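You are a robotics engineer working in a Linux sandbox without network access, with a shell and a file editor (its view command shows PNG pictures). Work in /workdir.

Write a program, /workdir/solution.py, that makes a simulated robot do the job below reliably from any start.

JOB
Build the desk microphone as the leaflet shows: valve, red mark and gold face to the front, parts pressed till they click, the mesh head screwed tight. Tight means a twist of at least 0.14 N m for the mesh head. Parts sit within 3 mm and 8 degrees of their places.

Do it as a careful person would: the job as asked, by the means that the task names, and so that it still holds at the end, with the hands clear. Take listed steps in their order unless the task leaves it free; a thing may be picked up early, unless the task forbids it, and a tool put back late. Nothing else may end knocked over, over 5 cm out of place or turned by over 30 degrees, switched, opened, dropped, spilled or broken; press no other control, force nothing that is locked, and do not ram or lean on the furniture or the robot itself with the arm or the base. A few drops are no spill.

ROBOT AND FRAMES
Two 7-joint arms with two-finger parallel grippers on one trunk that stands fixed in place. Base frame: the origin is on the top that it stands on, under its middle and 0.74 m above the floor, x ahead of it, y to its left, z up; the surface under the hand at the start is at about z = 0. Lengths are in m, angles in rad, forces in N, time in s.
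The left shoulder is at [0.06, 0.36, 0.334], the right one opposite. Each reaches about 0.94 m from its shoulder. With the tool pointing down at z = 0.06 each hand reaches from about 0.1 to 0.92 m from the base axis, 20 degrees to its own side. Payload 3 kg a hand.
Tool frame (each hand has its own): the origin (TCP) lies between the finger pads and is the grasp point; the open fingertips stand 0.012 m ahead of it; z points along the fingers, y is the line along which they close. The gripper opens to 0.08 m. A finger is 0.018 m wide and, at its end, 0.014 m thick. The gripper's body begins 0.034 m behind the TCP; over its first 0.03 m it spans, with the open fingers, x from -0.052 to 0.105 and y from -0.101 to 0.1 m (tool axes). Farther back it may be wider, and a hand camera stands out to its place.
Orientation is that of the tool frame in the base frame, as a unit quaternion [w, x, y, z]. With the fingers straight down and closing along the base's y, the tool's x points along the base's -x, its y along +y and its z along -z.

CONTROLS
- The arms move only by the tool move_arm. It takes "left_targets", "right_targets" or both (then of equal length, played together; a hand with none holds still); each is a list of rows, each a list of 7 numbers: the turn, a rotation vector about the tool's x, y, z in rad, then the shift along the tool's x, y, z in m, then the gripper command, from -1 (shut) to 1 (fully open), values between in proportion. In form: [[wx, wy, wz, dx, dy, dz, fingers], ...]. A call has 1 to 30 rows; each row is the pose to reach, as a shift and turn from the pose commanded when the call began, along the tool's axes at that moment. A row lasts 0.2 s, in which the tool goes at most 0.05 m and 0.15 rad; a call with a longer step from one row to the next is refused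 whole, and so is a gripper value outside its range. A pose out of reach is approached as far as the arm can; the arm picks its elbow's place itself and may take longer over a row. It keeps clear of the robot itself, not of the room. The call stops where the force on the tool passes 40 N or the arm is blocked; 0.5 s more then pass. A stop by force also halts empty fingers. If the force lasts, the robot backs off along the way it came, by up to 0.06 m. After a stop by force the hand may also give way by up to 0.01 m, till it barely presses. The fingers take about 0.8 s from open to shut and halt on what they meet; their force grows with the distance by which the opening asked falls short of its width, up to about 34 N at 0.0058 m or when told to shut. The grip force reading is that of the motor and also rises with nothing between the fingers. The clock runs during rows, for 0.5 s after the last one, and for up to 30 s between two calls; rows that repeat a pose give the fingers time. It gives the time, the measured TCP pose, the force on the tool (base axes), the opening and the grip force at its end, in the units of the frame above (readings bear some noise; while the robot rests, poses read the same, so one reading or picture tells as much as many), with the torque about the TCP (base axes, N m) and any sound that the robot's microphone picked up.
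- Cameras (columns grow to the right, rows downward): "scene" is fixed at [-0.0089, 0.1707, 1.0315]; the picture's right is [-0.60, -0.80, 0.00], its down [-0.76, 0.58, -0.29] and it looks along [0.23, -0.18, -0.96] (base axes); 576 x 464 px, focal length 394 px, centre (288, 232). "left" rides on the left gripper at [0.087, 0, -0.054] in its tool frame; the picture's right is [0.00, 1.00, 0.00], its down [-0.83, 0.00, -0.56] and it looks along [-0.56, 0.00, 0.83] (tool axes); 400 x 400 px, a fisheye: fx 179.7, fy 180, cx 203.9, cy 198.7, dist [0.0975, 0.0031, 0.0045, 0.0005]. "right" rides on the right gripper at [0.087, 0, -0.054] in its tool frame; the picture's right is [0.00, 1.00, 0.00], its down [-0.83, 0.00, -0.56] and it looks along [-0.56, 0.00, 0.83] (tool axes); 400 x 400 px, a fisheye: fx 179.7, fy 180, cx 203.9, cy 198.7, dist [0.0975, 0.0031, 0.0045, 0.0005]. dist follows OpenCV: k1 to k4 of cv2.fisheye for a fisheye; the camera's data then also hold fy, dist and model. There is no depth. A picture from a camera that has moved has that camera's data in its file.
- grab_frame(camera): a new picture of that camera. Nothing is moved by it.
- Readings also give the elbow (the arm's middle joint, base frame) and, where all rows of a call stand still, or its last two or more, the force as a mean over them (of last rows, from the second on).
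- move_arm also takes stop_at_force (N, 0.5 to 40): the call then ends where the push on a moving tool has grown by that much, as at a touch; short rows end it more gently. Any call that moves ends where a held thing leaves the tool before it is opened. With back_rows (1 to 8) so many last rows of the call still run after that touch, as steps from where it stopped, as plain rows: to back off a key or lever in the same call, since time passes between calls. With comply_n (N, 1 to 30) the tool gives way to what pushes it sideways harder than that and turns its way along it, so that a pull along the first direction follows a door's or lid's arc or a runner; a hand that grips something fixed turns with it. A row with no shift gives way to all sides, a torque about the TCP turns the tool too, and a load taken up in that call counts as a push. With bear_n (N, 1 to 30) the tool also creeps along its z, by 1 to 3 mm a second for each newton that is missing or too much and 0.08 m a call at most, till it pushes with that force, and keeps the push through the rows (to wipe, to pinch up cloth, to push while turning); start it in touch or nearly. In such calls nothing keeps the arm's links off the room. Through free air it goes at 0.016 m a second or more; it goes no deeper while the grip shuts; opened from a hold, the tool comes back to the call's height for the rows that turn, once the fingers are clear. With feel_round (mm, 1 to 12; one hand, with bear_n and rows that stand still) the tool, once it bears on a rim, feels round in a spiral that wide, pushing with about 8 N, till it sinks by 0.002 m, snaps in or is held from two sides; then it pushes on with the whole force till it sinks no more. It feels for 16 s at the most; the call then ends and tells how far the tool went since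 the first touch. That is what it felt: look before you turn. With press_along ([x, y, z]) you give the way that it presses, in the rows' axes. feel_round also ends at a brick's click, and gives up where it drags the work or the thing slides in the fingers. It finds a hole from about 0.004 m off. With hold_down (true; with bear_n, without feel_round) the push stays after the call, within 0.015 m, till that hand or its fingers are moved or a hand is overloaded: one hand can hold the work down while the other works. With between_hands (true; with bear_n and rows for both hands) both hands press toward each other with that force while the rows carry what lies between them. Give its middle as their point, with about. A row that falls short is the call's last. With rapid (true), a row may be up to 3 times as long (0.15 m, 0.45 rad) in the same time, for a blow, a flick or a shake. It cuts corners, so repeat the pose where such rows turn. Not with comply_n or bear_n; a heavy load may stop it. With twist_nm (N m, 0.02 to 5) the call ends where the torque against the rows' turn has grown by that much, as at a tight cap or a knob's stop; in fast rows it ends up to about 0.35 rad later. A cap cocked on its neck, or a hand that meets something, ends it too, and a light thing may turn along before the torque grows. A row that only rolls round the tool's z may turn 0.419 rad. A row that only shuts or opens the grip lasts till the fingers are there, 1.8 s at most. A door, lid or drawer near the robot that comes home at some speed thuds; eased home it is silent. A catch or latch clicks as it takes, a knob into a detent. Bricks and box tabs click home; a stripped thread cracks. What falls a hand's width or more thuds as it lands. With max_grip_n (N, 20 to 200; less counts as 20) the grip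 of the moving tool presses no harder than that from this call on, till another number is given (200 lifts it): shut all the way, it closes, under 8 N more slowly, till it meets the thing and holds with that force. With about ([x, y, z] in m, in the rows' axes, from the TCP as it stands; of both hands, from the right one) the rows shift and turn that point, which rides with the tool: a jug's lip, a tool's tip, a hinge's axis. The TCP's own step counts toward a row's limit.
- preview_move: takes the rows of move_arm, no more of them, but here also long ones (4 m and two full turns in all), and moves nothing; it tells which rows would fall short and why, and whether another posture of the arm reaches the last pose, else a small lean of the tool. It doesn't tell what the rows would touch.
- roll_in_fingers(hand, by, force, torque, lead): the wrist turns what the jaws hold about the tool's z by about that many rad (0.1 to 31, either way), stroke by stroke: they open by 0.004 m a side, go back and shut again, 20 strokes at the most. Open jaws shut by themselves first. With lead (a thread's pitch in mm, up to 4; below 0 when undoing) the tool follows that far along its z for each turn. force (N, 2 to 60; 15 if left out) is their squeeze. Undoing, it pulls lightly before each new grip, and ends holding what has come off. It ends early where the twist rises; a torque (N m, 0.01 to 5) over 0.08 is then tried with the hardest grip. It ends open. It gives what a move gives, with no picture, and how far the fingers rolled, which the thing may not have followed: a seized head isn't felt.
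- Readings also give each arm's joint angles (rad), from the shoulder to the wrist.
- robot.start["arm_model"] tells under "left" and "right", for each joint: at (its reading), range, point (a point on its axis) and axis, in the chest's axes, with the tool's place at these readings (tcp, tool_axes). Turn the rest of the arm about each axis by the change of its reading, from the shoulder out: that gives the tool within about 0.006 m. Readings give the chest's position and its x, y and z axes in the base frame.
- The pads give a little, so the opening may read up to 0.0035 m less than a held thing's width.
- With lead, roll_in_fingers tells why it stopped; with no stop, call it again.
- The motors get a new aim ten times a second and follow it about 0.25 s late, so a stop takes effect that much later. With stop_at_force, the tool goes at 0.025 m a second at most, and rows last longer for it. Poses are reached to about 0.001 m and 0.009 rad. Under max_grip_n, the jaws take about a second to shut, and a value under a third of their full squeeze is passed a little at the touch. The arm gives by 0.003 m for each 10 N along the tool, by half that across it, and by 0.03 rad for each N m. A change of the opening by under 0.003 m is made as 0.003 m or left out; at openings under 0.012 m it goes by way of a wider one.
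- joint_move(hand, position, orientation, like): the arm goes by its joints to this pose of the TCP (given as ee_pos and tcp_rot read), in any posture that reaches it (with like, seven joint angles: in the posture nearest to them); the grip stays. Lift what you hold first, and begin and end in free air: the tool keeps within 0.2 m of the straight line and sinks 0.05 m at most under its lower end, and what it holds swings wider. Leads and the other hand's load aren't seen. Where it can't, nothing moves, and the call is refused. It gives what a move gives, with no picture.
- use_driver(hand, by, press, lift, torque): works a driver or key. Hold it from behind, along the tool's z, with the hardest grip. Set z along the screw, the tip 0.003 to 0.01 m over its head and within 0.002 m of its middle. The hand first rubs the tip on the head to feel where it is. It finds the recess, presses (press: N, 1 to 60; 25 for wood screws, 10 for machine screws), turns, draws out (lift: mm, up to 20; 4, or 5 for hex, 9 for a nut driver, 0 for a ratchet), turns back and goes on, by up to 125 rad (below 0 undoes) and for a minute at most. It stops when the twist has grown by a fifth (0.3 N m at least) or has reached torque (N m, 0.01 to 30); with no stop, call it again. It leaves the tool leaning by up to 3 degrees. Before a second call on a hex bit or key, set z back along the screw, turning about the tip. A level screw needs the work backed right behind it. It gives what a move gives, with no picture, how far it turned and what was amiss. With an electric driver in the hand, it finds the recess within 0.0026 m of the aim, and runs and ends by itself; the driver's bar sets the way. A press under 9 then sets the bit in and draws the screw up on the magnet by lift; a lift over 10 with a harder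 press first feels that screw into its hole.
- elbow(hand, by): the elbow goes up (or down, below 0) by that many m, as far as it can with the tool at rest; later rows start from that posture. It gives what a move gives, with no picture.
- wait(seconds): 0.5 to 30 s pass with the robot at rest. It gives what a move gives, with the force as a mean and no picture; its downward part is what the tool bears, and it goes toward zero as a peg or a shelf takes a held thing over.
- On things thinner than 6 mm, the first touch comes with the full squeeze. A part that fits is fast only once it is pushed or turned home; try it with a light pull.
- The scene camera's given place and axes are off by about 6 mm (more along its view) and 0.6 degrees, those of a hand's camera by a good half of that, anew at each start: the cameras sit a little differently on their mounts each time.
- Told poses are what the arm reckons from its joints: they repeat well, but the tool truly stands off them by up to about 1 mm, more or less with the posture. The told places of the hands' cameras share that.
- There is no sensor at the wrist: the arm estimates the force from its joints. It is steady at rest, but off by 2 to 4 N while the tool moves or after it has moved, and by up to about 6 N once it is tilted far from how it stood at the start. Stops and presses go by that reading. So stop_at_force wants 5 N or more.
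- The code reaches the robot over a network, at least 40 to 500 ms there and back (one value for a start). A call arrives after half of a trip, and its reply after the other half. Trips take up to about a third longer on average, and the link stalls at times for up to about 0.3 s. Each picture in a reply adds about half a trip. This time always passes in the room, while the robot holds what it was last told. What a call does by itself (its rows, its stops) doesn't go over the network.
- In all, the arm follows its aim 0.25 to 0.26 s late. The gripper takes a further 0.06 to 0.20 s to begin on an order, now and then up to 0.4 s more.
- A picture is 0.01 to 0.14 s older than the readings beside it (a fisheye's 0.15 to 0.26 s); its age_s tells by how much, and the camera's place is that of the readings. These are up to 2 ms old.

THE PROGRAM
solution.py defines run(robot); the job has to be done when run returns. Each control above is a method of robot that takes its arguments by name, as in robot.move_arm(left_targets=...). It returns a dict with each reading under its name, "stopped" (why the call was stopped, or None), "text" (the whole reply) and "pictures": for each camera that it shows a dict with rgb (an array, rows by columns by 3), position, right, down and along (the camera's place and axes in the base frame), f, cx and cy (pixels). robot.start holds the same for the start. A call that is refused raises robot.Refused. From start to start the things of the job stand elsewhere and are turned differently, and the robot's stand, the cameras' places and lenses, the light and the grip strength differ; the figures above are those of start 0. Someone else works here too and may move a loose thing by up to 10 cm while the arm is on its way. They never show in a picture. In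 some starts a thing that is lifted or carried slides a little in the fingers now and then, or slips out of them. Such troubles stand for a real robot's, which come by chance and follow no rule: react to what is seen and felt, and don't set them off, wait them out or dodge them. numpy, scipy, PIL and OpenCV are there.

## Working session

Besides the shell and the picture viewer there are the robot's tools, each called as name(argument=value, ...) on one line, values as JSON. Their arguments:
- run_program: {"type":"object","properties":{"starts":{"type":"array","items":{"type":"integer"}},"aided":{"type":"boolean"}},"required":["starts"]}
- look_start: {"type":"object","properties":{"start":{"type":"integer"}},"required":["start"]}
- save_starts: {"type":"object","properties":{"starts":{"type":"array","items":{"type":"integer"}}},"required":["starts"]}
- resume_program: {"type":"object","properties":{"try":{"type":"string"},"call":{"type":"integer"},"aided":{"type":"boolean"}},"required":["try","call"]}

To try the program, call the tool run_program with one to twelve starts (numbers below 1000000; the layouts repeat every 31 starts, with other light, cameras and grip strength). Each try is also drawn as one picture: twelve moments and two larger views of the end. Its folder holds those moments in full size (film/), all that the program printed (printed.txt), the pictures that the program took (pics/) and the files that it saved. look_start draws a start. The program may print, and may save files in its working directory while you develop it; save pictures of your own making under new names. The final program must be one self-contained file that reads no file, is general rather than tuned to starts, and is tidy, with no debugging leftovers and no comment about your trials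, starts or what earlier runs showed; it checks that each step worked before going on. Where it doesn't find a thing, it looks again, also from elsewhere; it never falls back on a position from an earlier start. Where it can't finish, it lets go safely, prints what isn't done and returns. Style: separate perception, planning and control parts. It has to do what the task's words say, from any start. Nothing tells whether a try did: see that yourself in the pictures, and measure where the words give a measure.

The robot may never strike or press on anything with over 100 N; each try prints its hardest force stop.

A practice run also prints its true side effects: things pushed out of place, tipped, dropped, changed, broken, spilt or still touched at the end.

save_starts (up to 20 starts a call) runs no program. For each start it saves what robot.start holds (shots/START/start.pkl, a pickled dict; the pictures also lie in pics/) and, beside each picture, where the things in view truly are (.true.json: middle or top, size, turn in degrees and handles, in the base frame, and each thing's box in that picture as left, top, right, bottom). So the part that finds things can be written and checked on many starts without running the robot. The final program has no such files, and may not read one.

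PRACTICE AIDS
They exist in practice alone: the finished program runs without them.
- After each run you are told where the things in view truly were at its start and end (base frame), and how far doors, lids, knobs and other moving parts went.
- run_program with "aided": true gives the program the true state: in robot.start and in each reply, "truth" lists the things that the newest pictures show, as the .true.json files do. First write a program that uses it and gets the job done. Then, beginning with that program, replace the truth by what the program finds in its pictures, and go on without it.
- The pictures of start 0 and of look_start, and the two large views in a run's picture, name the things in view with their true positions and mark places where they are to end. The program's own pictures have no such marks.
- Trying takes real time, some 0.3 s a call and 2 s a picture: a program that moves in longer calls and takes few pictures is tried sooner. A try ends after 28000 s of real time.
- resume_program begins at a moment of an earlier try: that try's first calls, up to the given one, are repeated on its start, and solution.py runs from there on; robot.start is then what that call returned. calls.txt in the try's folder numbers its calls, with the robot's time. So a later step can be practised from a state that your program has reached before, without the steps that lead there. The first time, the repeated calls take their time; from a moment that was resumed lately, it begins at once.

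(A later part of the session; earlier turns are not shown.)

```bash
cd /workdir && cat src/4_planning.py
```

```text
# ======================================================================================
# Planning
# ======================================================================================

# The right arm as (offset, rise, twist) for each joint; the left arm is its mirror image.
LINKS = ((0, 0.333, 0), (0, 0, -90), (0, 0.316, 90), (0.0825, 0, 90),
         (-0.0825, 0.384, -90), (0, 0, 90), (0.088, 0, 90))
JOINT_SIGNS = np.array([1, 1, 1, -1, 1, -1, 1])
JOINT_ZEROS = np.array([0, 0, 0, 0, 0, math.pi, math.pi / 4])
JOINT_RANGES = np.array([(-2.862, 2.862), (-1.728, 1.728), (-2.862, 2.862), (0.105, 3.037),
                         (-2.862, 2.862), (-0.576, 3.124), (-3.648, 2.077)])
JOINT_RESERVE = 0.1
ARM_BASE = pose((0.06, -0.36, 0.001))
FLANGE_TO_TOOL = pose((0, 0, 0.207), (0, 0, 0.75 * math.pi))
MIRROR = np.diag([1.0, -1.0, 1.0, 1.0])
TOOL = 8  # index of the tool among an arm's frames

# Balls (x, y, z, radius) that fill each link, in its frame.
LINK_BALLS = (
    ((0, 0, 50, 72), (-80, 0, 40, 70), (0, 0, 100, 62)),
    ((0, -70, 0, 60), (0, -30, 0, 60), (0, -20, -60, 60), (0, 0, -120, 58), (0, 0, -170, 56)),
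    ((0, 0, 30, 60), (0, 0, 70, 60), (0, -60, 20, 60), (0, -120, 0, 58), (0, -170, 0, 56)),
    ((0, 0, -60, 55), (0, 0, -100, 57), (40, 20, -30, 55), (82, 60, 0, 52), (82, 20, 0, 55)),
    ((0, 0, 20, 55), (0, 0, 60, 52), (-40, 30, 20, 55), (-82, 95, 0, 57), (-82, 60, 0, 55)),
    ((0, 40, 0, 50), (0, 80, 0, 50), (0, 0, -220, 57), (0, 40, -180, 45), (0, 70, -140, 35),
     (0, 85, -100, 33), (0, 90, -60, 35)),
    ((0, 0, 10, 50), (45, 0, 0, 45), (88, 35, 0, 47), (88, -10, 0, 47)),
    ((0, 0, 75, 46), (30, 30, 80, 25), (50, 50, 85, 20)),
)
GRIPPER_BALLS = (
    [(x, y, -46, 12) for x in (-9, 9) for y in range(-90, 91, 18)]
    + [(0, y, -76, 25) for y in (-77, -55, 55, 77)] + [(0, y, -80, 30) for y in (-26, 0, 26)]
    + [(-41, y, z, 12) for y in (-11, 11) for z in (-50, -68)]
    + [(88, 0, -58, 20), (62, 0, -72, 8), (44, 0, -79, 8)]
)

REST_POSTURE = np.array([0.6, -0.35, -0.6, 1.55, 0.0, 1.7, 0.0])  # high above the bench
EASY_POSTURE = np.array([0.9, 0.0, 0.0, 2.3, 0.0, 0.8, 0.0])
POSTURE_WEIGHTS = np.array([0.5, 0.5, 0.7, 0.1, 0.7, 0.2, 0.15])
AMPLE = 0.02  # more slack than this is no better
FAR = 0.04


def other_hand(hand):
    return HANDS[1 - HANDS.index(hand)]


def link_pose(index, angle):
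    offset, rise, twist = LINKS[index]
    ct, st = math.cos(math.radians(twist)), math.sin(math.radians(twist))
    c, s, one = np.cos(angle), np.sin(angle), np.ones_like(angle)
    rows = ((c, -s, 0 * one, offset * one), (s * ct, c * ct, -st * one, -rise * st * one),
            (s * st, c * st, ct * one, rise * ct * one), (0 * one, 0 * one, 0 * one, one))
    return np.stack([np.stack(row, -1) for row in rows], -2)


def arm_frames(hand, joints):
    """Poses of the base, the seven links and the tool, for one posture or many."""
    angles = np.asarray(joints) * JOINT_SIGNS + JOINT_ZEROS
    frames = [np.broadcast_to(ARM_BASE, angles.shape[:-1] + (4, 4))]
    for index in range(7):
        frames.append(frames[-1] @ link_pose(index, angles[..., index]))
    frames = np.stack(frames + [frames[-1] @ FLANGE_TO_TOOL], -3)
    if hand == "left":
        frames = MIRROR @ frames
        frames[..., TOOL, :, :] = frames[..., TOOL, :, :] @ MIRROR
    return frames


def postures(hand, tool, step=0.12):
    """Postures that reach a tool pose, on four branches for each angle of the last joint.

    The order is the same for every pose; rows that are out of reach hold NaN.
    """
    tool = MIRROR @ tool @ MIRROR if hand == "left" else tool
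    low, high = JOINT_RANGES[:, 0] + JOINT_RESERVE, JOINT_RANGES[:, 1] - JOINT_RESERVE
    q7 = np.arange(low[6] + 0.01, high[6], step) + JOINT_ZEROS[6]
    wrist = tool @ inverse(FLANGE_TO_TOOL) @ inverse(link_pose(6, q7))
    shoulder = ARM_BASE[:3, 3] + UP * LINKS[0][1]
    span = np.einsum("nji,nj->ni", wrist[:, :3, :3], shoulder - wrist[:, :3, 3])
    bend, upper, fore = LINKS[3][0], LINKS[2][1], LINKS[4][1]
    first, second = math.hypot(upper, bend), math.hypot(fore, bend)
    found = []
    with np.errstate(invalid="ignore"):
        q4 = (-math.atan2(bend, upper) - math.atan2(bend, fore)
              - np.arccos((length(span) ** 2 - first ** 2 - second ** 2) / (2 * first * second)))
        across = bend - bend * np.cos(q4) - upper * np.sin(q4)
        along = bend * np.sin(q4) - upper * np.cos(q4) - fore
        roll = np.arcsin(span[:, 2] / across)
        for q5 in (roll, math.pi - roll):
            q6 = np.arctan2(along, across * np.cos(q5)) - np.arctan2(span[:, 1], span[:, 0])
            lower = link_pose(3, q4) @ link_pose(4, q5) @ link_pose(5, q6)
            turn = wrist[:, :3, :3] @ lower[:, :3, :3].transpose(0, 2, 1)
            for sign in (1, -1):
                q1 = np.arctan2(sign * turn[:, 1, 2], sign * turn[:, 0, 2])
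                q3 = np.arctan2(sign * turn[:, 2, 1], -sign * turn[:, 2, 0])
                found.append(np.stack([q1, sign * np.arccos(turn[:, 2, 2]), q3, q4, q5, q6, q7], 1))
    middle = JOINT_RANGES.mean(1)
    joints = middle + wrapped((np.vstack(found) - JOINT_ZEROS) * JOINT_SIGNS - middle)
    joints[~((joints > low) & (joints < high)).all(1)] = np.nan
    return joints


def tool_balls(gap):
    """Balls (in metres) that fill the gripper, opened by gap."""
    side = gap / 2 / MM
    fingers = [(x, sign * (side + out), z, radius) for sign in (1, -1) for x, out, z, radius in
               ((-2, 7, 5, 7), (2, 7, 5, 7), (0, 8, -7, 9), (0, 14, -20, 11), (0, 14, -31, 12))]
    return np.array(GRIPPER_BALLS + fingers) * MM


def filling_balls(body):
    """Balls that fill a body's solids roughly, in the axes that its pose is given in."""
    balls = []
    for solid in body.solids:
        half = solid.extent
        radius = max(min(half), 3 * MM)
        steps = [np.linspace(-1, 1, math.ceil(max(h - radius, 0) / radius * 1.5) + 1) * max(h - radius, 0)
                 for h in half]
        centres = np.stack(np.meshgrid(*steps), -1).reshape(-1, 3)
        centres = centres[solid.distance(carried(solid.pose, centres)) < -0.8 * min(min(half), radius)]
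        balls.append(np.column_stack([carried(body.pose @ solid.pose, centres), np.full(len(centres), radius)]))
    return np.vstack(balls)


ARM_BALLS = np.array([ball for balls in LINK_BALLS for ball in balls]) * MM
BALL_LINKS = np.array([link for link, balls in enumerate(LINK_BALLS) for _ in balls])


def arm_centres(frames):
    local = np.column_stack([ARM_BALLS[:, :3], np.ones(len(ARM_BALLS))])
    return np.einsum("...kij,kj->...ki", frames[..., BALL_LINKS, :3, :], local)


def gap_between(centres, radii, other_centres, other_radii):
    """The least distance between two sets of balls, for each posture."""
    other_centres = np.broadcast_to(other_centres, centres.shape[:-2] + other_centres.shape[-2:])
    square = ((centres ** 2).sum(-1)[..., None] + (other_centres ** 2).sum(-1)[..., None, :]
              - 2 * centres @ np.swapaxes(other_centres, -1, -2))
    return (np.sqrt(np.maximum(square, 0)) - radii[:, None] - other_radii).min((-1, -2))


class Space:
    """What one arm has to keep clear of. Slack is the distance left beyond the safety margins."""

    def __init__(self, hand, obstacles, other_joints, gap, load=None, barred=()):
        self.hand, self.obstacles = hand, obstacles
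        self.barred = barred  # tool poses that the robot would not go to
        self.bounds = np.array([body.bounds() for body in obstacles])
        self.tool = tool_balls(gap)
        self.load = np.zeros((0, 4)) if load is None else filling_balls(load)
        frames = arm_frames(other_hand(hand), other_joints)
        other_tool = tool_balls(0.08)[::3]
        self.other_centres = np.vstack([arm_centres(frames), carried(frames[TOOL], other_tool[:, :3])])
        self.other_radii = np.concatenate([ARM_BALLS[:, 3], other_tool[:, 3] + 0.01])

    def distance(self, centres, radii):
        """The balls' least distance from the obstacles, for each posture; far ones are left out."""
        least = np.full(centres.shape[:-2], FAR)
        low, high = (centres - radii[:, None]).min((0, 1)), (centres + radii[:, None]).max((0, 1))
        near = length(np.maximum(np.maximum(self.bounds[:, 0] - high, low - self.bounds[:, 1]), 0)) < FAR
        for index in np.flatnonzero(near):
            least = np.minimum(least, (self.obstacles[index].distance(centres) - radii).min(-1))
        return least

    def tool_slack(self, tools):
        """Slack of the gripper and its load alone, for tool poses."""
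        balls = np.vstack([self.tool, self.load])
        centres = np.einsum("nij,kj->nki", tools[:, :3, :3], balls[:, :3]) + tools[:, None, :3, 3]
        radii, body, own = balls[:, 3], slice(len(GRIPPER_BALLS)), slice(len(self.tool))
        return np.min([self.distance(centres, radii) - 0.003,
                       (centres[:, body, 2] - radii[body]).min(-1) - 0.004,
                       (MAST.distance(centres) - radii).min(-1) - 0.004,
                       (MAST_BRACKET.distance(centres) - radii).min(-1) + 0.001,
                       (ARM_GUARDS.distance(centres[:, own]) - radii[own]).min(-1) - 0.002], 0)

    def bars(self, tool):
        return any(length((tool - barred)[:3, 3]) < 0.03 and length(turn_of(tool @ inverse(barred))) < 0.12
                   for barred in self.barred)

    def arm_slack(self, joints):
        """Slack of the links against the room, and of the whole arm against the robot."""
        frames = arm_frames(self.hand, joints)
        centres, radii = arm_centres(frames), ARM_BALLS[:, 3]
        tools, balls = frames[:, TOOL], np.vstack([self.tool, self.load])
        gripper = np.einsum("nij,kj->nki", tools[:, :3, :3], balls[:, :3]) + tools[:, None, :3, 3]
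        moving, outer, inner, fore = BALL_LINKS >= 3, BALL_LINKS >= 5, BALL_LINKS <= 2, BALL_LINKS == 5
        return np.min([
            self.distance(centres[:, moving], radii[moving]) - 0.015,
            (centres[:, moving, 2] - radii[moving]).min(-1) - 0.02,
            (MAST.distance(centres[:, moving]) - radii[moving]).min(-1) - 0.008,
            (MAST_BRACKET.distance(centres[:, moving]) - radii[moving]).min(-1) - 0.004,
            (ARM_GUARDS.distance(centres[:, outer]) - radii[outer]).min(-1) - 0.002,
            gap_between(centres[:, moving], radii[moving], self.other_centres, self.other_radii) - 0.012,
            gap_between(gripper, balls[:, 3], self.other_centres, self.other_radii) - 0.012,
            gap_between(centres[:, outer], radii[outer], centres[:, inner], radii[inner]) - 0.012,
            gap_between(gripper, balls[:, 3], centres[:, inner], radii[inner]) - 0.012,
            gap_between(gripper, balls[:, 3], centres[:, fore], radii[fore]) - 0.002], 0)

    def slack(self, joints):
        joints = np.atleast_2d(joints)
        tools = arm_frames(self.hand, joints)[:, TOOL]
        slack = np.minimum(self.arm_slack(joints), self.tool_slack(tools))
        balls = np.vstack([self.tool, self.load])
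        lowest = (tools[:, 2, :3] @ balls[:, :3].T + tools[:, 2, 3:] - balls[:, 3]).min(-1)
        return np.minimum(slack, lowest - 0.01)

    def stroke(self, tools, near=None):
        """The best posture to begin a straight move through tool poses: (cost, slack, posture)."""
        joints = np.stack([postures(self.hand, tool) for tool in tools])
        smooth = np.abs(np.diff(joints, axis=0)).max((0, 2), initial=0) < 0.5
        joints = joints[:, smooth & ~np.isnan(joints).any((0, 2))]
        if not joints.shape[1]:
            return math.inf, -math.inf, None
        slack = self.arm_slack(joints.reshape(-1, 7)).reshape(joints.shape[:2]).min(0)
        reserve = np.minimum(joints - JOINT_RANGES[:, 0], JOINT_RANGES[:, 1] - joints).min((0, 2))
        cost = (slack_cost(slack) + 0.25 * np.abs(joints[0] - EASY_POSTURE) @ POSTURE_WEIGHTS
                + 2 * np.maximum(0.35 - reserve, 0))
        if near is not None:
            cost += 0.1 * np.abs(joints[0] - near).sum(1)
        best = cost.argmin()
        return cost[best], slack[best], joints[0, best]

    def passable(self, start, goal, least):
        count = max(2, math.ceil(np.abs(goal - start).max() / 0.03))
        line = start + np.linspace(0, 1, count + 1)[:, None] * (goal - start)
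        from_ends = np.minimum(np.abs(line - start).max(1), np.abs(line - goal).max(1))
        return bool((self.slack(line) >= least + np.minimum(0.04 * from_ends, 0.008)).all())

    def route(self, start, goal):
        """Postures that lead from start to goal by straight joint moves, or None."""
        if self.slack(start)[0] < -0.006:
            return self.route_from_above(start, goal)
        least = min(0.0, *self.slack([start, goal])) - 0.001
        if self.passable(start, goal, least):
            return [goal]
        random = np.random.default_rng(0)
        trees = [[(start, None)], [(goal, None)]]
        low, high = JOINT_RANGES[:, 0] + JOINT_RESERVE, JOINT_RANGES[:, 1] - JOINT_RESERVE
        for attempt in range(400):
            grown, facing = trees[attempt % 2], trees[1 - attempt % 2]
            if attempt < 16:
                root = grown[0][0]
                aim = self.nearest(raised(arm_frames(self.hand, root)[TOOL], 0.04 * (1 + attempt // 2)), root)
            else:
                aim = grown[random.integers(len(grown))][0] + random.normal(0, random.uniform(0.1, 0.6), 7)
            if aim is None or self.slack(aim := np.clip(aim, low, high))[0] < 0.005:
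                continue
            parent = min(grown, key=lambda node: length(node[0] - aim))
            if not self.passable(parent[0], aim, least):
                continue
            grown.append((aim, parent))
            for partner in sorted(facing, key=lambda node: length(node[0] - aim))[:2]:
                if self.passable(aim, partner[0], least):
                    ends = (grown[-1], partner) if attempt % 2 == 0 else (partner, grown[-1])
                    return self.shortened(lineage(ends[0])[::-1] + lineage(ends[1]), least)[1:]
        return None

    def route_from_above(self, start, goal):
        """A route that first rises straight out of what may stand around the tool."""
        tool, rise = arm_frames(self.hand, start)[TOOL], [start]
        for height in np.arange(0.02, 0.25, 0.02):
            if (posture := self.nearest(raised(tool, height), rise[-1])) is None:
                break
            rise.append(posture)
            if self.slack(posture)[0] >= 0:
                onward = self.route(posture, goal)
                return onward and rise[1:] + onward
        return None

    def nearest(self, tool, joints):
        """The posture nearest to joints that reaches a tool pose, or None."""
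        options = postures(self.hand, tool, 0.04)
        options = options[~np.isnan(options).any(1)]
        return options[length(options - joints).argmin()] if len(options) else None

    def shortened(self, path, least):
        short = [0]
        while short[-1] < len(path) - 1:
            here = short[-1]
            short.append(next((k for k in range(len(path) - 1, here + 1, -1)
                               if self.passable(path[here], path[k], least)), here + 1))
        return [path[k] for k in short]


def lineage(node):
    return [node[0]] + (lineage(node[1]) if node[1] else [])


def slack_cost(slack):
    shortfall = np.maximum(AMPLE - slack, 0) / AMPLE
    return 2 * shortfall ** 2 + np.where(slack < 0, 10 * shortfall, 0)


def direct_legs(hand, start, goal):
    """Splits a straight joint move into legs on which the tool stays near its own straight line."""
    share = np.linspace(0, 1, 13)[:, None]
    track = arm_frames(hand, start + share * (goal - start))[:, TOOL, :3, 3]
    bow = length(track - track[0] - share * (track[-1] - track[0])).max()
    sag = min(track[0, 2], track[-1, 2]) - track[:, 2].min()
    if bow < 0.12 and sag < 0.03:
        return [goal]
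    middle = (start + goal) / 2
    return direct_legs(hand, start, middle) + direct_legs(hand, middle, goal)


def tool_pose(position, yaw, pitch=0.0):
    """Fingers down, the camera trailing the heading yaw; pitch swings the fingers toward that heading."""
    return pose(position, (0, 0, yaw)) @ pose(turn=(0, math.pi - pitch, 0))


def look_pose(target, distance, heading, tilt, ahead):
    """The tool pose from which the camera sees a target. Angles are in degrees.

    The line of sight has that heading and that tilt from straight down; it lies ahead of the fingers' direction.
    """
    heading, tilt, ahead = np.radians([heading, tilt, ahead])
    tool = tool_pose((0, 0, 0), heading, tilt - ahead)
    sight = tool_pose((0, 0, 0), heading, tilt)[:3, 2]
    return pose(target - distance * sight - carried(tool, CAMERA[:3, 3])) @ tool


PITCHES = np.radians([0, 10, -10, 20, -20, 30, -30, -40, 40, -50, -55])
LOOK_HEIGHT = 0.105     # at this height the fingers pass over every loose part
HOVER = 0.025           # how far a carried part stays above what takes it
PARKING_SPOTS = [np.array([x, y]) for x in np.arange(0.18, 0.41, 0.02) for y in np.arange(-0.22, 0.25, 0.02)]


@dataclass
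class Stroke:
    """A straight way down: from a posture at some height to the tool pose low."""
    low: np.ndarray
    height: float
    posture: np.ndarray = None
    cost: float = math.inf
    slack: float = -math.inf


def pick_opening(hold):
    return min(0.08, (hold.width + 16) * MM)


def release_opening(hold):
    return min(0.08, (hold.width + 10) * MM)


def grip_pose(hold, heading, pitch):
    """The tool in the part's frame. A leaning finger is drawn back, so that its tip stays where it was."""
    dip = max(12 * math.cos(pitch) + 9 * abs(math.sin(pitch)) - 12, 0)
    back = pose(np.array([-6 * math.sin(pitch), 0, dip]) * MM)
    return pose(np.array(hold.point) * MM, (0, 0, math.radians(heading))) @ back @ tool_pose((0, 0, 0), 0, pitch)


def best_stroke(space, low, height, near=None, least=-0.003):
    tools = np.array([raised(low, height * share) for share in (1, 0.66, 0.33, 0)])
    tool_slack = space.tool_slack(tools).min()
    if tool_slack < least or space.bars(low):
        return Stroke(low, height)
    cost, arm_slack, posture = space.stroke(tools[[0, 3]] if height < 0.1 else tools, near)
    if arm_slack < least:
        return Stroke(low, height)
    return Stroke(low, height, posture, cost + float(slack_cost(tool_slack)), min(tool_slack, arm_slack))


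def cheapest(options):
    return min(options, key=lambda option: option.cost)


@dataclass
class Transfer:
    """How a hand takes a part and where it sets it down."""
    hand: str = None
    hold: Hold = None
    take: Stroke = None
    target: np.ndarray = None
    cost: float = math.inf


def plan_transfer(part, hold, source, target, spaces):
    """The best way to take a part at source and set it at target. spaces has a pair of spaces for each hand."""
    best = Transfer()
    for pitch, (source_space, target_space) in itertools.product(PITCHES, spaces):
        if (lean_cost := 3 * pitch ** 2) >= best.cost:
            continue
        grips = [grip_pose(hold, heading, pitch) for heading in hold.headings]
        rise = max(0.05, LOOK_HEIGHT - (source @ grips[0])[2, 3])
        takes = [best_stroke(source_space, source @ grip, rise) for grip in grips]
        if cheapest(takes).cost + lean_cost >= best.cost:
            continue
        sets = [best_stroke(target_space, target @ grip, part.entry * MM + HOVER) for grip in grips]
        for take, set_down in zip(takes, sets) if part.keyed else itertools.product(takes, sets):
            if take.cost + set_down.cost < best.cost:
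                cost = take.cost + set_down.cost + lean_cost + 0.08 * np.abs(take.posture - set_down.posture).sum()
                best = cheapest([best, Transfer(source_space.hand, hold, take, target, cost)])
    return best


def plan_setting(part, held, target, space, near):
    """The best way down to target for a part that sits in the tool's frame at held."""
    yaws = [0] if part.keyed else np.radians(ANY_SIDE)
    return cheapest(best_stroke(space, target @ standing(0, 0, yaw) @ inverse(held), part.entry * MM + HOVER,
                                near, least=-0.005) for yaw in yaws)


def probe_offsets(part):
    """Where to try a part that meets a rim, in its own axes: the board only has little play along its width."""
    if part is BOARD:
        return [np.array([x, y]) * MM for x in (0, 1.5, -1.5) for y in (0, 0.8, -0.8, 1.6, -1.6, 2.4, -2.4)]
    rings = [(radius, angle) for radius, step in ((0, 360), (1, 60), (2, 45)) for angle in range(0, 360, step)]
    return [carried(standing(0, 0, math.radians(angle)), np.array([radius * MM, 0, 0]))[:2] for radius, angle in rings]


def parking_spots(obstacles, count):
    """The places on the bench that have the most room around them."""
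    points = np.column_stack([PARKING_SPOTS, np.full(len(PARKING_SPOTS), 0.01)])
    room = np.min([body.distance(points) for body in [*obstacles, MAST, ARM_GUARDS]], 0)
    spots = []
    for index in np.argsort(-room):
        if room[index] > 0.05 and all(length(points[index, :2] - spot) > 0.05 for spot in spots):
            spots.append(points[index, :2])
    return spots[:count]


@dataclass
class Sweep:
    """A way down with the tool upright, and how far the last joint may turn the tool on from there."""
    hand: str = None
    stroke: Stroke = None
    span: float = 0.0
    cost: float = math.inf


def spun(hand, joints, angle):
    """The posture with the tool turned about its z by the last joint alone."""
    return joints + np.eye(7)[6] * (angle if hand == "right" else -angle)


def plan_sweep(space, point, front):
    """The best posture for turning something at a point, with the camera near the heading front."""
    angles, best = np.arange(17) * 0.1, Sweep()
    low, high = JOINT_RANGES[6] + (JOINT_RESERVE, -JOINT_RESERVE)
    for turn in np.radians(np.arange(-180, 180, 15)):
        stroke = best_stroke(space, tool_pose(point, front + turn), 0.045)
        if stroke.posture is None:
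            continue
        joints = np.array([spun(space.hand, space.nearest(stroke.low, stroke.posture), angle) for angle in angles])
        free = (low < joints[:, 6]) & (joints[:, 6] < high) & (space.slack(joints) > -0.001)
        span = 0.1 * (np.argmin([*free, False]) - 1)
        if span >= 0.9:
            best = cheapest([best, Sweep(space.hand, stroke, span, stroke.cost + 0.5 * abs(turn) - 2 * span)])
    return best
```

```bash
cd /workdir && cat src/5_control.py && sed -n 1,330p src/6_job.py
```

```text
# ======================================================================================
# Control
# ======================================================================================

REFUSED = "the robot refused the move"
FELL_SHORT = "the pose is out of reach"
GRIP_STIFFNESS = 34 / 0.0058  # N for each metre by which the opening asked falls short of the thing's width


class Trouble(Exception):
    """A step went wrong in a way that calls for a fresh look and another try."""


class Defect(Exception):
    """The work is faulty in a way that another try would not mend."""


class Rig:
    """The robot and its latest readings."""

    def __init__(self, robot):
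        self.robot, self.readings = robot, robot.start
        self.latched = 0  # latches heard to take, less those heard to come loose
        self.arms = {hand: Arm(self, hand) for hand in HANDS}

    def call(self, control, **arguments):
        self.readings = getattr(self.robot, control)(**arguments)
        self.listen(self.readings)
        return self.readings

    def listen(self, reply):
        sounds = str(reply.get("heard", ""))
        self.latched += sounds.count("snap") - sounds.count("pop")

    def picture(self, camera):
        self.call("wait", seconds=0.5)
        reply = self.robot.grab_frame(camera=camera)
        self.listen(reply)
        return {**reply["pictures"][camera], "camera": camera}


class Arm:
    """One arm. aim is the tool pose last commanded, which the robot holds to within its friction."""

    def __init__(self, rig, hand):
        self.rig, self.hand = rig, hand
        self.aim, self.opening = self.tool, self.gap
        self.mount = np.eye(4)  # takes the camera's told pose to its true one
        self.load = None        # the held body, in the tool's frame
        self.gripped = None     # the same, as it sat when the fingers closed
        self.barred = []        # tool poses that the robot would not go to

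    def reading(self, name):
        return self.rig.readings[f"{self.hand}_{name}"]

    @property
    def tool(self):
        w, x, y, z = self.reading("tcp_rot")
        return pose(self.reading("ee_pos"), Rotation.from_quat([x, y, z, w]).as_rotvec())

    @property
    def joints(self):
        return np.array(self.reading("joint angles"))

    @property
    def gap(self):
        return self.reading("finger_gap")

    def row(self, tool):
        change = inverse(self.aim) @ tool
        fingers = min(1.0, max(-1.0, self.opening / 0.04 - 1))
        return [*map(float, turn_of(change)), *map(float, change[:3, 3]), float(fingers)]

    def play(self, tools, **options):
        """Runs one call through tool poses on a straight line. Returns why it stopped, or None."""
        reply = self.rig.call("move_arm", **{f"{self.hand}_targets": [self.row(t) for t in tools]}, **options)
        stopped = reply["stopped"] or (FELL_SHORT if f"{self.hand} hand out of reach" in reply["text"] else None)
        if not stopped:
            self.aim = tools[-1]
        elif "on the row's line" in stopped:
            way = (tools[-1] - self.aim)[:3, 3]
            self.aim = between(self.aim, tools[-1], (self.tool - self.aim)[:3, 3] @ way / (way @ way + 1e-12))
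        else:
            self.aim = self.tool
        return stopped

    def move(self, goal, speed, **options):
        """Moves the tool straight to a pose. Returns why it stopped, or None."""
        shift, turn = length((goal - self.aim)[:3, 3]), length(turn_of(goal @ inverse(self.aim)))
        count = max(1, math.ceil(shift / (0.2 * speed)), math.ceil(turn / 0.06))
        tools = [between(self.aim, goal, k / count) for k in range(1, count + 1)]
        for first in range(0, count, 30):
            if stopped := self.play(tools[first:first + 30], **options):
                if stopped == FELL_SHORT:
                    self.barred.append(goal)
                return stopped
        return None

    def rise(self, height, speed=0.08, **options):
        return self.move(raised(self.aim, height), speed, **options)

    def settle(self, goal, speed=0.03):
        """Moves to a pose and makes up for what the tool then still stands off it."""
        stopped = self.move(goal, speed)
        error = (self.tool - goal)[:3, 3]
        if not stopped and length(error) > 0.5 * MM:
            self.aim = pose(0.8 * error) @ goal
            stopped = self.move(goal, speed)
        return stopped

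    def fingers(self, opening, rows=1, **options):
        self.opening = opening
        return self.play([self.aim] * rows, **options)

    def bear(self, force, rows=5, **options):
        """Presses straight down with a force, giving way sideways."""
        self.play([self.aim] * rows, bear_n=force, press_along=(-self.aim[2, :3]).tolist(), **options)
        self.aim = self.tool

    def swing(self, joints, tool=None):
        """Moves by the joints to a posture, or to a tool pose near it. Returns why it stopped, or None."""
        tool = arm_frames(self.hand, joints)[TOOL] if tool is None else tool
        x, y, z, w = Rotation.from_matrix(tool[:3, :3]).as_quat().tolist()
        try:
            reply = self.rig.call("joint_move", hand=self.hand, position=tool[:3, 3].tolist(),
                                  orientation=[w, x, y, z], like=np.asarray(joints).tolist())
        except self.rig.robot.Refused:
            note('refused', hand=self.hand, start=self.joints, goal=joints, other=self.rig.arms[other_hand(self.hand)].joints)  #DEV
            return REFUSED
        self.aim = self.tool if reply["stopped"] else tool
        return reply["stopped"]

    def follow(self, path):
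        """Moves through postures. Returns why it stopped, or None."""
        for goal in path:
            for leg in direct_legs(self.hand, self.joints, goal):
                stopped = self.swing(leg)
                if stopped == REFUSED:
                    steps = np.linspace(self.joints, leg, 5)[1:]
                    stopped = next(filter(None, map(self.swing, steps)), None)
                if stopped:
                    return stopped
        return None

    def look(self):
        """A fresh view from this hand's camera."""
        picture = self.rig.picture(self.hand)
        return View(picture, self.mount, [Body(gripper_solids(self.gap), self.tool), *ROBOT_BODY])
# ======================================================================================
# The job
# ======================================================================================

LOOSE_PARTS = [SLEEVE, HEAD, PLATE, RING, FRAME, CAN, *KNOBS]  # the easiest to tell apart come first
SURE = 0.6  # a fit with this much support is taken for the thing

# Stand-ins for what has not been found yet.
UNSEEN_PARTS = Body([Block(250, -50, 0, 85, 440, 880)])
UNSEEN_LEAFLET = Body([Block(560, 0, 0, 266, 380, 1200)])
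UNSEEN_RACK = Body([Block(315, -400, 0, 180, 60, 220), *(solid.moved(standing(0.315, -0.255)) for solid in ROOM)])


class Bench:
    """What is known of the things on the bench."""

    def __init__(self):
        self.places = {}        # of the things that stand on the bench or in the rack
        self.fitted = {}        # poses of the parts on the microphone, in the foot's frame
        self.last_seen = {}     # for things whose place is lost: near where to look first
        self.held = None
        self.foot_moved = False

    def lose(self, thing):
        """Notes that a thing is no longer where it stood."""
        self.last_seen[thing] = self.places[thing][:3, 3]
        if thing is FOOT:
            self.foot_moved = True
        else:
            del self.places[thing]

    def place(self, thing):
        return self.places[FOOT] @ self.fitted[thing] if thing in self.fitted else self.places[thing]

    def seat(self, part):
        return self.places[FOOT] @ pose(np.array(part.seat) * MM)

    def shape(self, thing):
        """The thing as it now looks: the foot comes with the parts on it."""
        if thing is not FOOT:
            return thing
        return replace(FOOT, solids=FOOT.solids + [solid.moved(place) for part, place in self.fitted.items()
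                                                   for solid in part.solids])

    def missing(self):
        return [FOOT] * self.foot_moved + [part for part in STEPS
                                           if part not in (*self.places, *self.fitted, self.held)]

    def bodies(self, *without):
        left_out = (*without, *self.fitted) if FOOT in without else without
        return [thing.at(self.place(thing)) for thing in (*self.places, *self.fitted) if thing not in left_out]

    def surroundings(self, *without):
        room = Body(ROOM, self.places[RACK]) if RACK in self.places else UNSEEN_RACK
        return self.bodies(*without) + [Body([solid], room.pose) for solid in room.solids]

    def obstacles(self, *without):
        bodies = self.surroundings(*without)
        if LEAFLET not in self.places:
            bodies.append(UNSEEN_LEAFLET)
        if self.missing():
            bodies.append(UNSEEN_PARTS)
        if self.foot_moved:
            top = self.shape(FOOT).at(np.eye(4)).bounds()[1][2]
            bodies.append(Body([Round(0, 0, 0, top / MM, 160)], self.places[FOOT]))
        return bodies


class Pilot:
    """Takes the arms about, clear of everything on the bench."""

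    def __init__(self, rig, bench):
        self.arms, self.bench = rig.arms, bench

    def space(self, arm):
        """The arm's room as things stand."""
        other = self.arms[other_hand(arm.hand)]
        return Space(arm.hand, self.bench.obstacles(), other.joints, arm.opening, arm.load, arm.barred)

    def free_space(self, arm, gap, *without):
        """The room of the bare arm once it has the bench to itself."""
        return Space(arm.hand, self.bench.obstacles(*without), REST_POSTURE, gap, barred=arm.barred)

    def travel(self, arm, posture):
        path = self.space(arm).route(arm.joints, posture)
        stopped = arm.follow(path) if path else REFUSED
        if stopped:
            raise Trouble(f"the {arm.hand} arm did not get through: {stopped}")

    def rest(self, arm):
        if np.abs(arm.joints - REST_POSTURE).max() > 0.1:
            self.travel(arm, REST_POSTURE)

    def take_turn(self, arm):
        """Clears the bench for one arm."""
        self.rest(self.arms[other_hand(arm.hand)])

    def approach(self, arm, stroke):
        """Goes to the top of a stroke. One that cannot be got to is barred for later plans."""
        self.take_turn(arm)
        try:
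            self.travel(arm, stroke.posture)
        except Trouble as trouble:
            if REFUSED in str(trouble):
                arm.barred.append(stroke.low)
            raise

    def reach(self, arm, tool):
        """Goes to a tool pose if it is clear. Returns whether it got there."""
        stroke = best_stroke(self.space(arm), tool, 0, arm.joints, least=0)
        if stroke.posture is None:
            return False
        try:
            self.travel(arm, stroke.posture)
        except Trouble as trouble:
            log('TROUBLE', trouble)  #DEV
            return False
        return True


class Scout:
    """Finds the things with the hands' cameras and keeps the bench's record of them true."""

    OVERVIEWS = ({"right": (0.24, -0.22), "left": (0.24, 0.18)}, {"right": (0.27, -0.32), "left": (0.27, 0.02)})
    CALIBRATION_LOOKS = ((0.19, 0, 25, 20), (0.19, 70, 25, 25), (0.17, 140, 20, 15), (0.23, 70, 10, 5),
                         (0.17, -30, 35, 30), (0.2, 105, 15, 15), (0.2, 35, 30, 10), (0.22, -60, 20, 20))
    SEARCH_SPOTS = [np.array([x, y, 0.02]) for x in (0.16, 0.34) for y in (0.22, -0.04, -0.3)]

    def __init__(self, pilot):
        self.pilot, self.arms, self.bench = pilot, pilot.arms, pilot.bench

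    def survey(self):
        """Measures both cameras and finds everything."""
        overviews = self.find_landmarks()
        views = [view for arm in self.arms.values() for view in self.calibrate(arm)]
        views += [View(view.picture, arm.mount, view.blockers) for arm, view in overviews]
        if rack := search_rack(views, ROBOT_BODY):
            self.note_rack(rack.pose)
            log('rack', rack.pose, rack.support)  #DEV
        views = [view.behind(self.bench.bodies(RACK, *STEPS)) for view in views]
        for part in LOOSE_PARTS:
            self.locate(part, views)

    def note_rack(self, place):
        self.bench.places[RACK] = place
        self.bench.places.update({part: in_slot(part, place) for part in STEPS if part.slot})

    def find_landmarks(self):
        """Finds the foot, the leaflet and the rack from high above the bench. Returns the arms' views."""
        overviews = []
        for spots in self.OVERVIEWS:
            for hand, spot in spots.items():
                if self.pilot.reach(arm := self.arms[hand], tool_pose((*spot, 0.31), 0)):
                    overviews.append((arm, arm.look()))
            views = [view for _, view in overviews]
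            foot, rack = search(views, FOOT, ROBOT_BODY), search_rack(views, ROBOT_BODY)
            leaflets = colour_peaks(views, LEAFLET, ROBOT_BODY, 1)
            log('landmarks', *[x for f in (foot, rack) if f for x in (f.pose, f.support)], *(leaflets[0] if leaflets else ()))  #DEV
            if foot and rack and leaflets and min(foot.support, rack.support) > 0.4:
                self.bench.places.update({FOOT: foot.pose, LEAFLET: leaflets[0][1]})
                self.note_rack(rack.pose)
                return overviews
        raise Trouble("the foot, the rack or the leaflet is not to be seen")

    def calibrate(self, arm):
        """Measures how a hand's camera sits on its mount, from looks at the foot. Returns those views."""
        self.pilot.take_turn(arm)
        foot, views, pads = self.bench.places[FOOT], [], []
        side = -1 if arm.hand == "left" else 1
        for distance, heading, tilt, ahead in self.CALIBRATION_LOOKS:
            tool = look_pose(carried(foot, UP * 0.028), distance, side * heading, tilt, ahead)
            if len(views) < 5 and self.pilot.reach(arm, tool):
                views.append(arm.look())
                pads.append(Body(finger_pads(arm.gap), arm.tool))
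        found = fit_mount(views, foot, pads) if len(views) >= 4 else None
        if found: log('calibrated', arm.hand, arm.mount @ found.mount, 'foot', found.pose, found.support, len(views))  #DEV
        if not found or found.support < 0.72:
            raise Trouble(f"the {arm.hand} camera's views of the foot do not agree")
        arm.mount, self.bench.places[FOOT] = arm.mount @ found.mount, found.pose
        return [view.remounted(found.mount) for view in views]

    def peek(self, target, earlier):
        """A view of a point from above, away from where the earlier views were taken; None if out of reach."""
        options = []
        busy = [arm for arm in self.arms.values() if arm.load]
        for arm in busy or self.arms.values():
            space = Space(arm.hand, self.bench.obstacles(), REST_POSTURE, arm.opening, arm.load)
            for distance, heading, (tilt, ahead) in itertools.product(
                    (0.2, 0.3, 0.4), range(0, 360, 45), ((15, 15), (35, 20))):
                tool = look_pose(target, distance, heading, tilt, ahead)
                stroke = best_stroke(space, tool, 0, arm.joints, least=0)
                eye = carried(tool, CAMERA[:3, 3])
                repeats = sum(length(view.eye - eye) < 0.08 for view in earlier)
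                if stroke.posture is not None and not any(
                        body.hides(target[None], eye, 0.01)[0] for body in ROBOT_BODY + self.bench.bodies(FOOT, *STEPS)):
                    options.append((stroke.cost + 2 * repeats + 20 * distance, arm, tool))
        for _, arm, tool in sorted(options, key=lambda option: option[0])[:3]:
            self.pilot.take_turn(arm)
            if self.pilot.reach(arm, tool):
                return self.look(arm)
        return None

    def look(self, arm):
        """A view that knows what the held part hides."""
        view = arm.look()
        return view.behind([Body(arm.load.solids, arm.tool @ arm.load.pose)]) if arm.load else view

    def search(self, thing, views):
        """Looks for a thing all over the bench, and notes its place if that is sure. Returns the best fit."""
        views = [view.behind(self.bench.bodies(thing)) for view in views]
        found = search(views, self.bench.shape(thing), ROBOT_BODY + self.bench.surroundings(thing))
        log('search', thing.name, *((found.pose, found.support, found.colour) if found else ()))  #DEV
        if found and found.support >= SURE:
            self.bench.places[thing] = found.pose
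            self.bench.foot_moved &= thing is not FOOT
        return found

    def locate(self, thing, views):
        """Finds a standing thing in the views, adding more views until it is sure."""
        spots = list(self.SEARCH_SPOTS)
        if (lost_at := self.bench.last_seen.get(thing)) is not None:
            spots = sorted([np.array([*lost_at[:2], 0.02]), *spots], key=lambda spot: length(spot - lost_at))
        for attempt in range(2 * len(spots)):
            found = self.search(thing, views) if views else None
            if found and found.support >= SURE:
                return
            likely = found and found.support >= 0.35 and attempt % 2 == 0
            if view := self.peek(carried(found.pose, UP * 0.03) if likely else spots[attempt // 2], views):
                views.append(view)
        raise Trouble(f"the {thing.name} is not to be seen")

    def locate_missing(self):
        views = []
        for thing in self.bench.missing():
            self.locate(thing, views)

    def check_things(self, view, target):
        """Refines the target's place and sees whether things near by still stand in theirs. Trouble if not."""
        moved = []
        for thing, place in self.bench.places.items():
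            if thing not in (FOOT, *LOOSE_PARTS) or thing is not target and length(place[:3, 3] - view.eye) > 0.3:
                continue
            clear = view.behind(self.bench.bodies(thing) + [part.at(self.bench.place(part))
                                                            for part in self.bench.fitted if thing is FOOT])
            found = fit([clear], thing.at(place), freedom(2 * MM, 2 * MM, yaw=0.03 * thing.keyed))
            in_sight = found.count >= 20 and clear.sees(carried(place, UP[None] * thing.levels[-1] * MM))[0]
            if thing is target or found.support < 0.5 and in_sight: log('   check', thing.name, found.pose, found.support, found.count)  #DEV
            if thing is target and found.support >= 0.5:
                self.bench.places[thing] = best_turn([clear], thing, found.pose) if thing is PLATE else found.pose
            elif thing is target and found.count >= 12 or in_sight and found.support < 0.2:
                moved.append(thing)
        for thing in moved:
            self.bench.lose(thing)
        for thing in moved:
            self.search(thing, [view])
        if moved:
            raise Trouble("no longer in its place: " + ", ".join(thing.name for thing in moved))

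    def see_standing(self, arm, part):
        """Where a part stands that is about to be taken, by a fresh look."""
        view = arm.look()
        note('standing', part=part.name, hand=arm.hand, mount=arm.mount, place=self.bench.places[part])  #DEV
        self.check_things(view, part)
        place = self.bench.places[part]
        if not part.slot:
            return place
        free = freedom(1.5 * MM, 1.5 * MM, pitch=0.005 + 0.6 * part.lean, axes=place)
        found = fit([view.behind(self.bench.bodies(part))], part.at(place @ pose(turn=(0, part.lean, 0))), free,
                    reaches=(5, 4, 3, 2, 1.5, 1.5))
        log('   racked', found.pose, found.support, found.count)  #DEV
        if found.support < 0.3:
            raise Trouble(f"the {part.name} is not in the rack")
        self.bench.places[part] = upright(found.pose, 6 * MM)
        return self.bench.places[part]

    def see_load(self, arm, view):
        """Notes where the held part sits in the fingers."""
        note('load', part=self.bench.held.name, hand=arm.hand, mount=arm.mount, held=arm.load.pose)  #DEV
        log('   TRUE SLIDE', true_slide(arm, self.bench.held))  #DEV
        found = fit_held(view, arm.gripped, arm.tool)
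        if found.support >= 0.35:
            arm.load = Body(arm.load.solids, found.pose)
        if self.bench.held is PLATE:
            arm.load = PLATE.at(inverse(arm.tool) @ best_turn([view], PLATE, arm.tool @ arm.load.pose))

    def see_seat(self, arm, part):
        """Where the held part is to end, by a fresh look at it, at the foot and at the part that takes it."""
        view = arm.look()
        self.see_load(arm, view)
        view = view.behind([part.at(arm.tool @ arm.load.pose)])
        self.check_things(view, FOOT)
        seat = self.bench.seat(part)
        if part.base:
            base = part.base.at(self.bench.place(part.base))
            found = fit([view.behind(self.bench.bodies(part.base))], base, freedom(0.6 * MM, 0.6 * MM), reaches=(3, 2, 1.5))
            log('   base', part.base.name, pose((found.pose - base.pose)[:3, 3]), found.support, found.count)  #DEV
            if found.support >= 0.5:
                seat = pose((found.pose - base.pose)[:3, 3]) @ seat
        return seat

    def see_fitted(self, arm, part):
        """Whether a part sits in its place on the microphone, as far as a fresh look shows."""
        view = arm.look().behind(self.bench.bodies(part))
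        place = self.bench.place(part)
        found = fit([view], part.at(place), freedom(1 * MM, 1 * MM, 2 * MM, yaw=0.03 * part.keyed))
        log('after', inverse(self.bench.seat(part)) @ found.pose, found.support, found.count)  #DEV
        note('after', part=part.name, hand=arm.hand, mount=arm.mount, place=place)  #DEV
        return found.count < 30 or found.support >= 0.35 and length((found.pose - place)[:3, 3]) < 3 * MM


class Fitter:
    """Takes one part at a time and presses it home."""

    PRESS_FORCES = (11, 15, 18, 21, 24, 27, 30)
    NEARLY_HOME = 3.5 * MM
    HEAD_DROP = 2.5 * MM  # the head is let go just above its thread, where it centres itself
    AWKWARD = 6           # a transfer that costs more is split in two if that is easier

    def __init__(self, scout):
        self.scout, self.pilot, self.bench = scout, scout.pilot, scout.bench
        self.arms = scout.arms
        self.arm = self.hold = self.source = None  # of the part that is held

    def install(self, part):
        """One try at fitting a part, from wherever the last try ended."""
        if self.arm and not self.holds_on():
            self.bench.last_seen[part] = self.arm.tool[:3, 3]
            self.let_go(0)
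        self.scout.locate_missing()
        if not self.arm:
```

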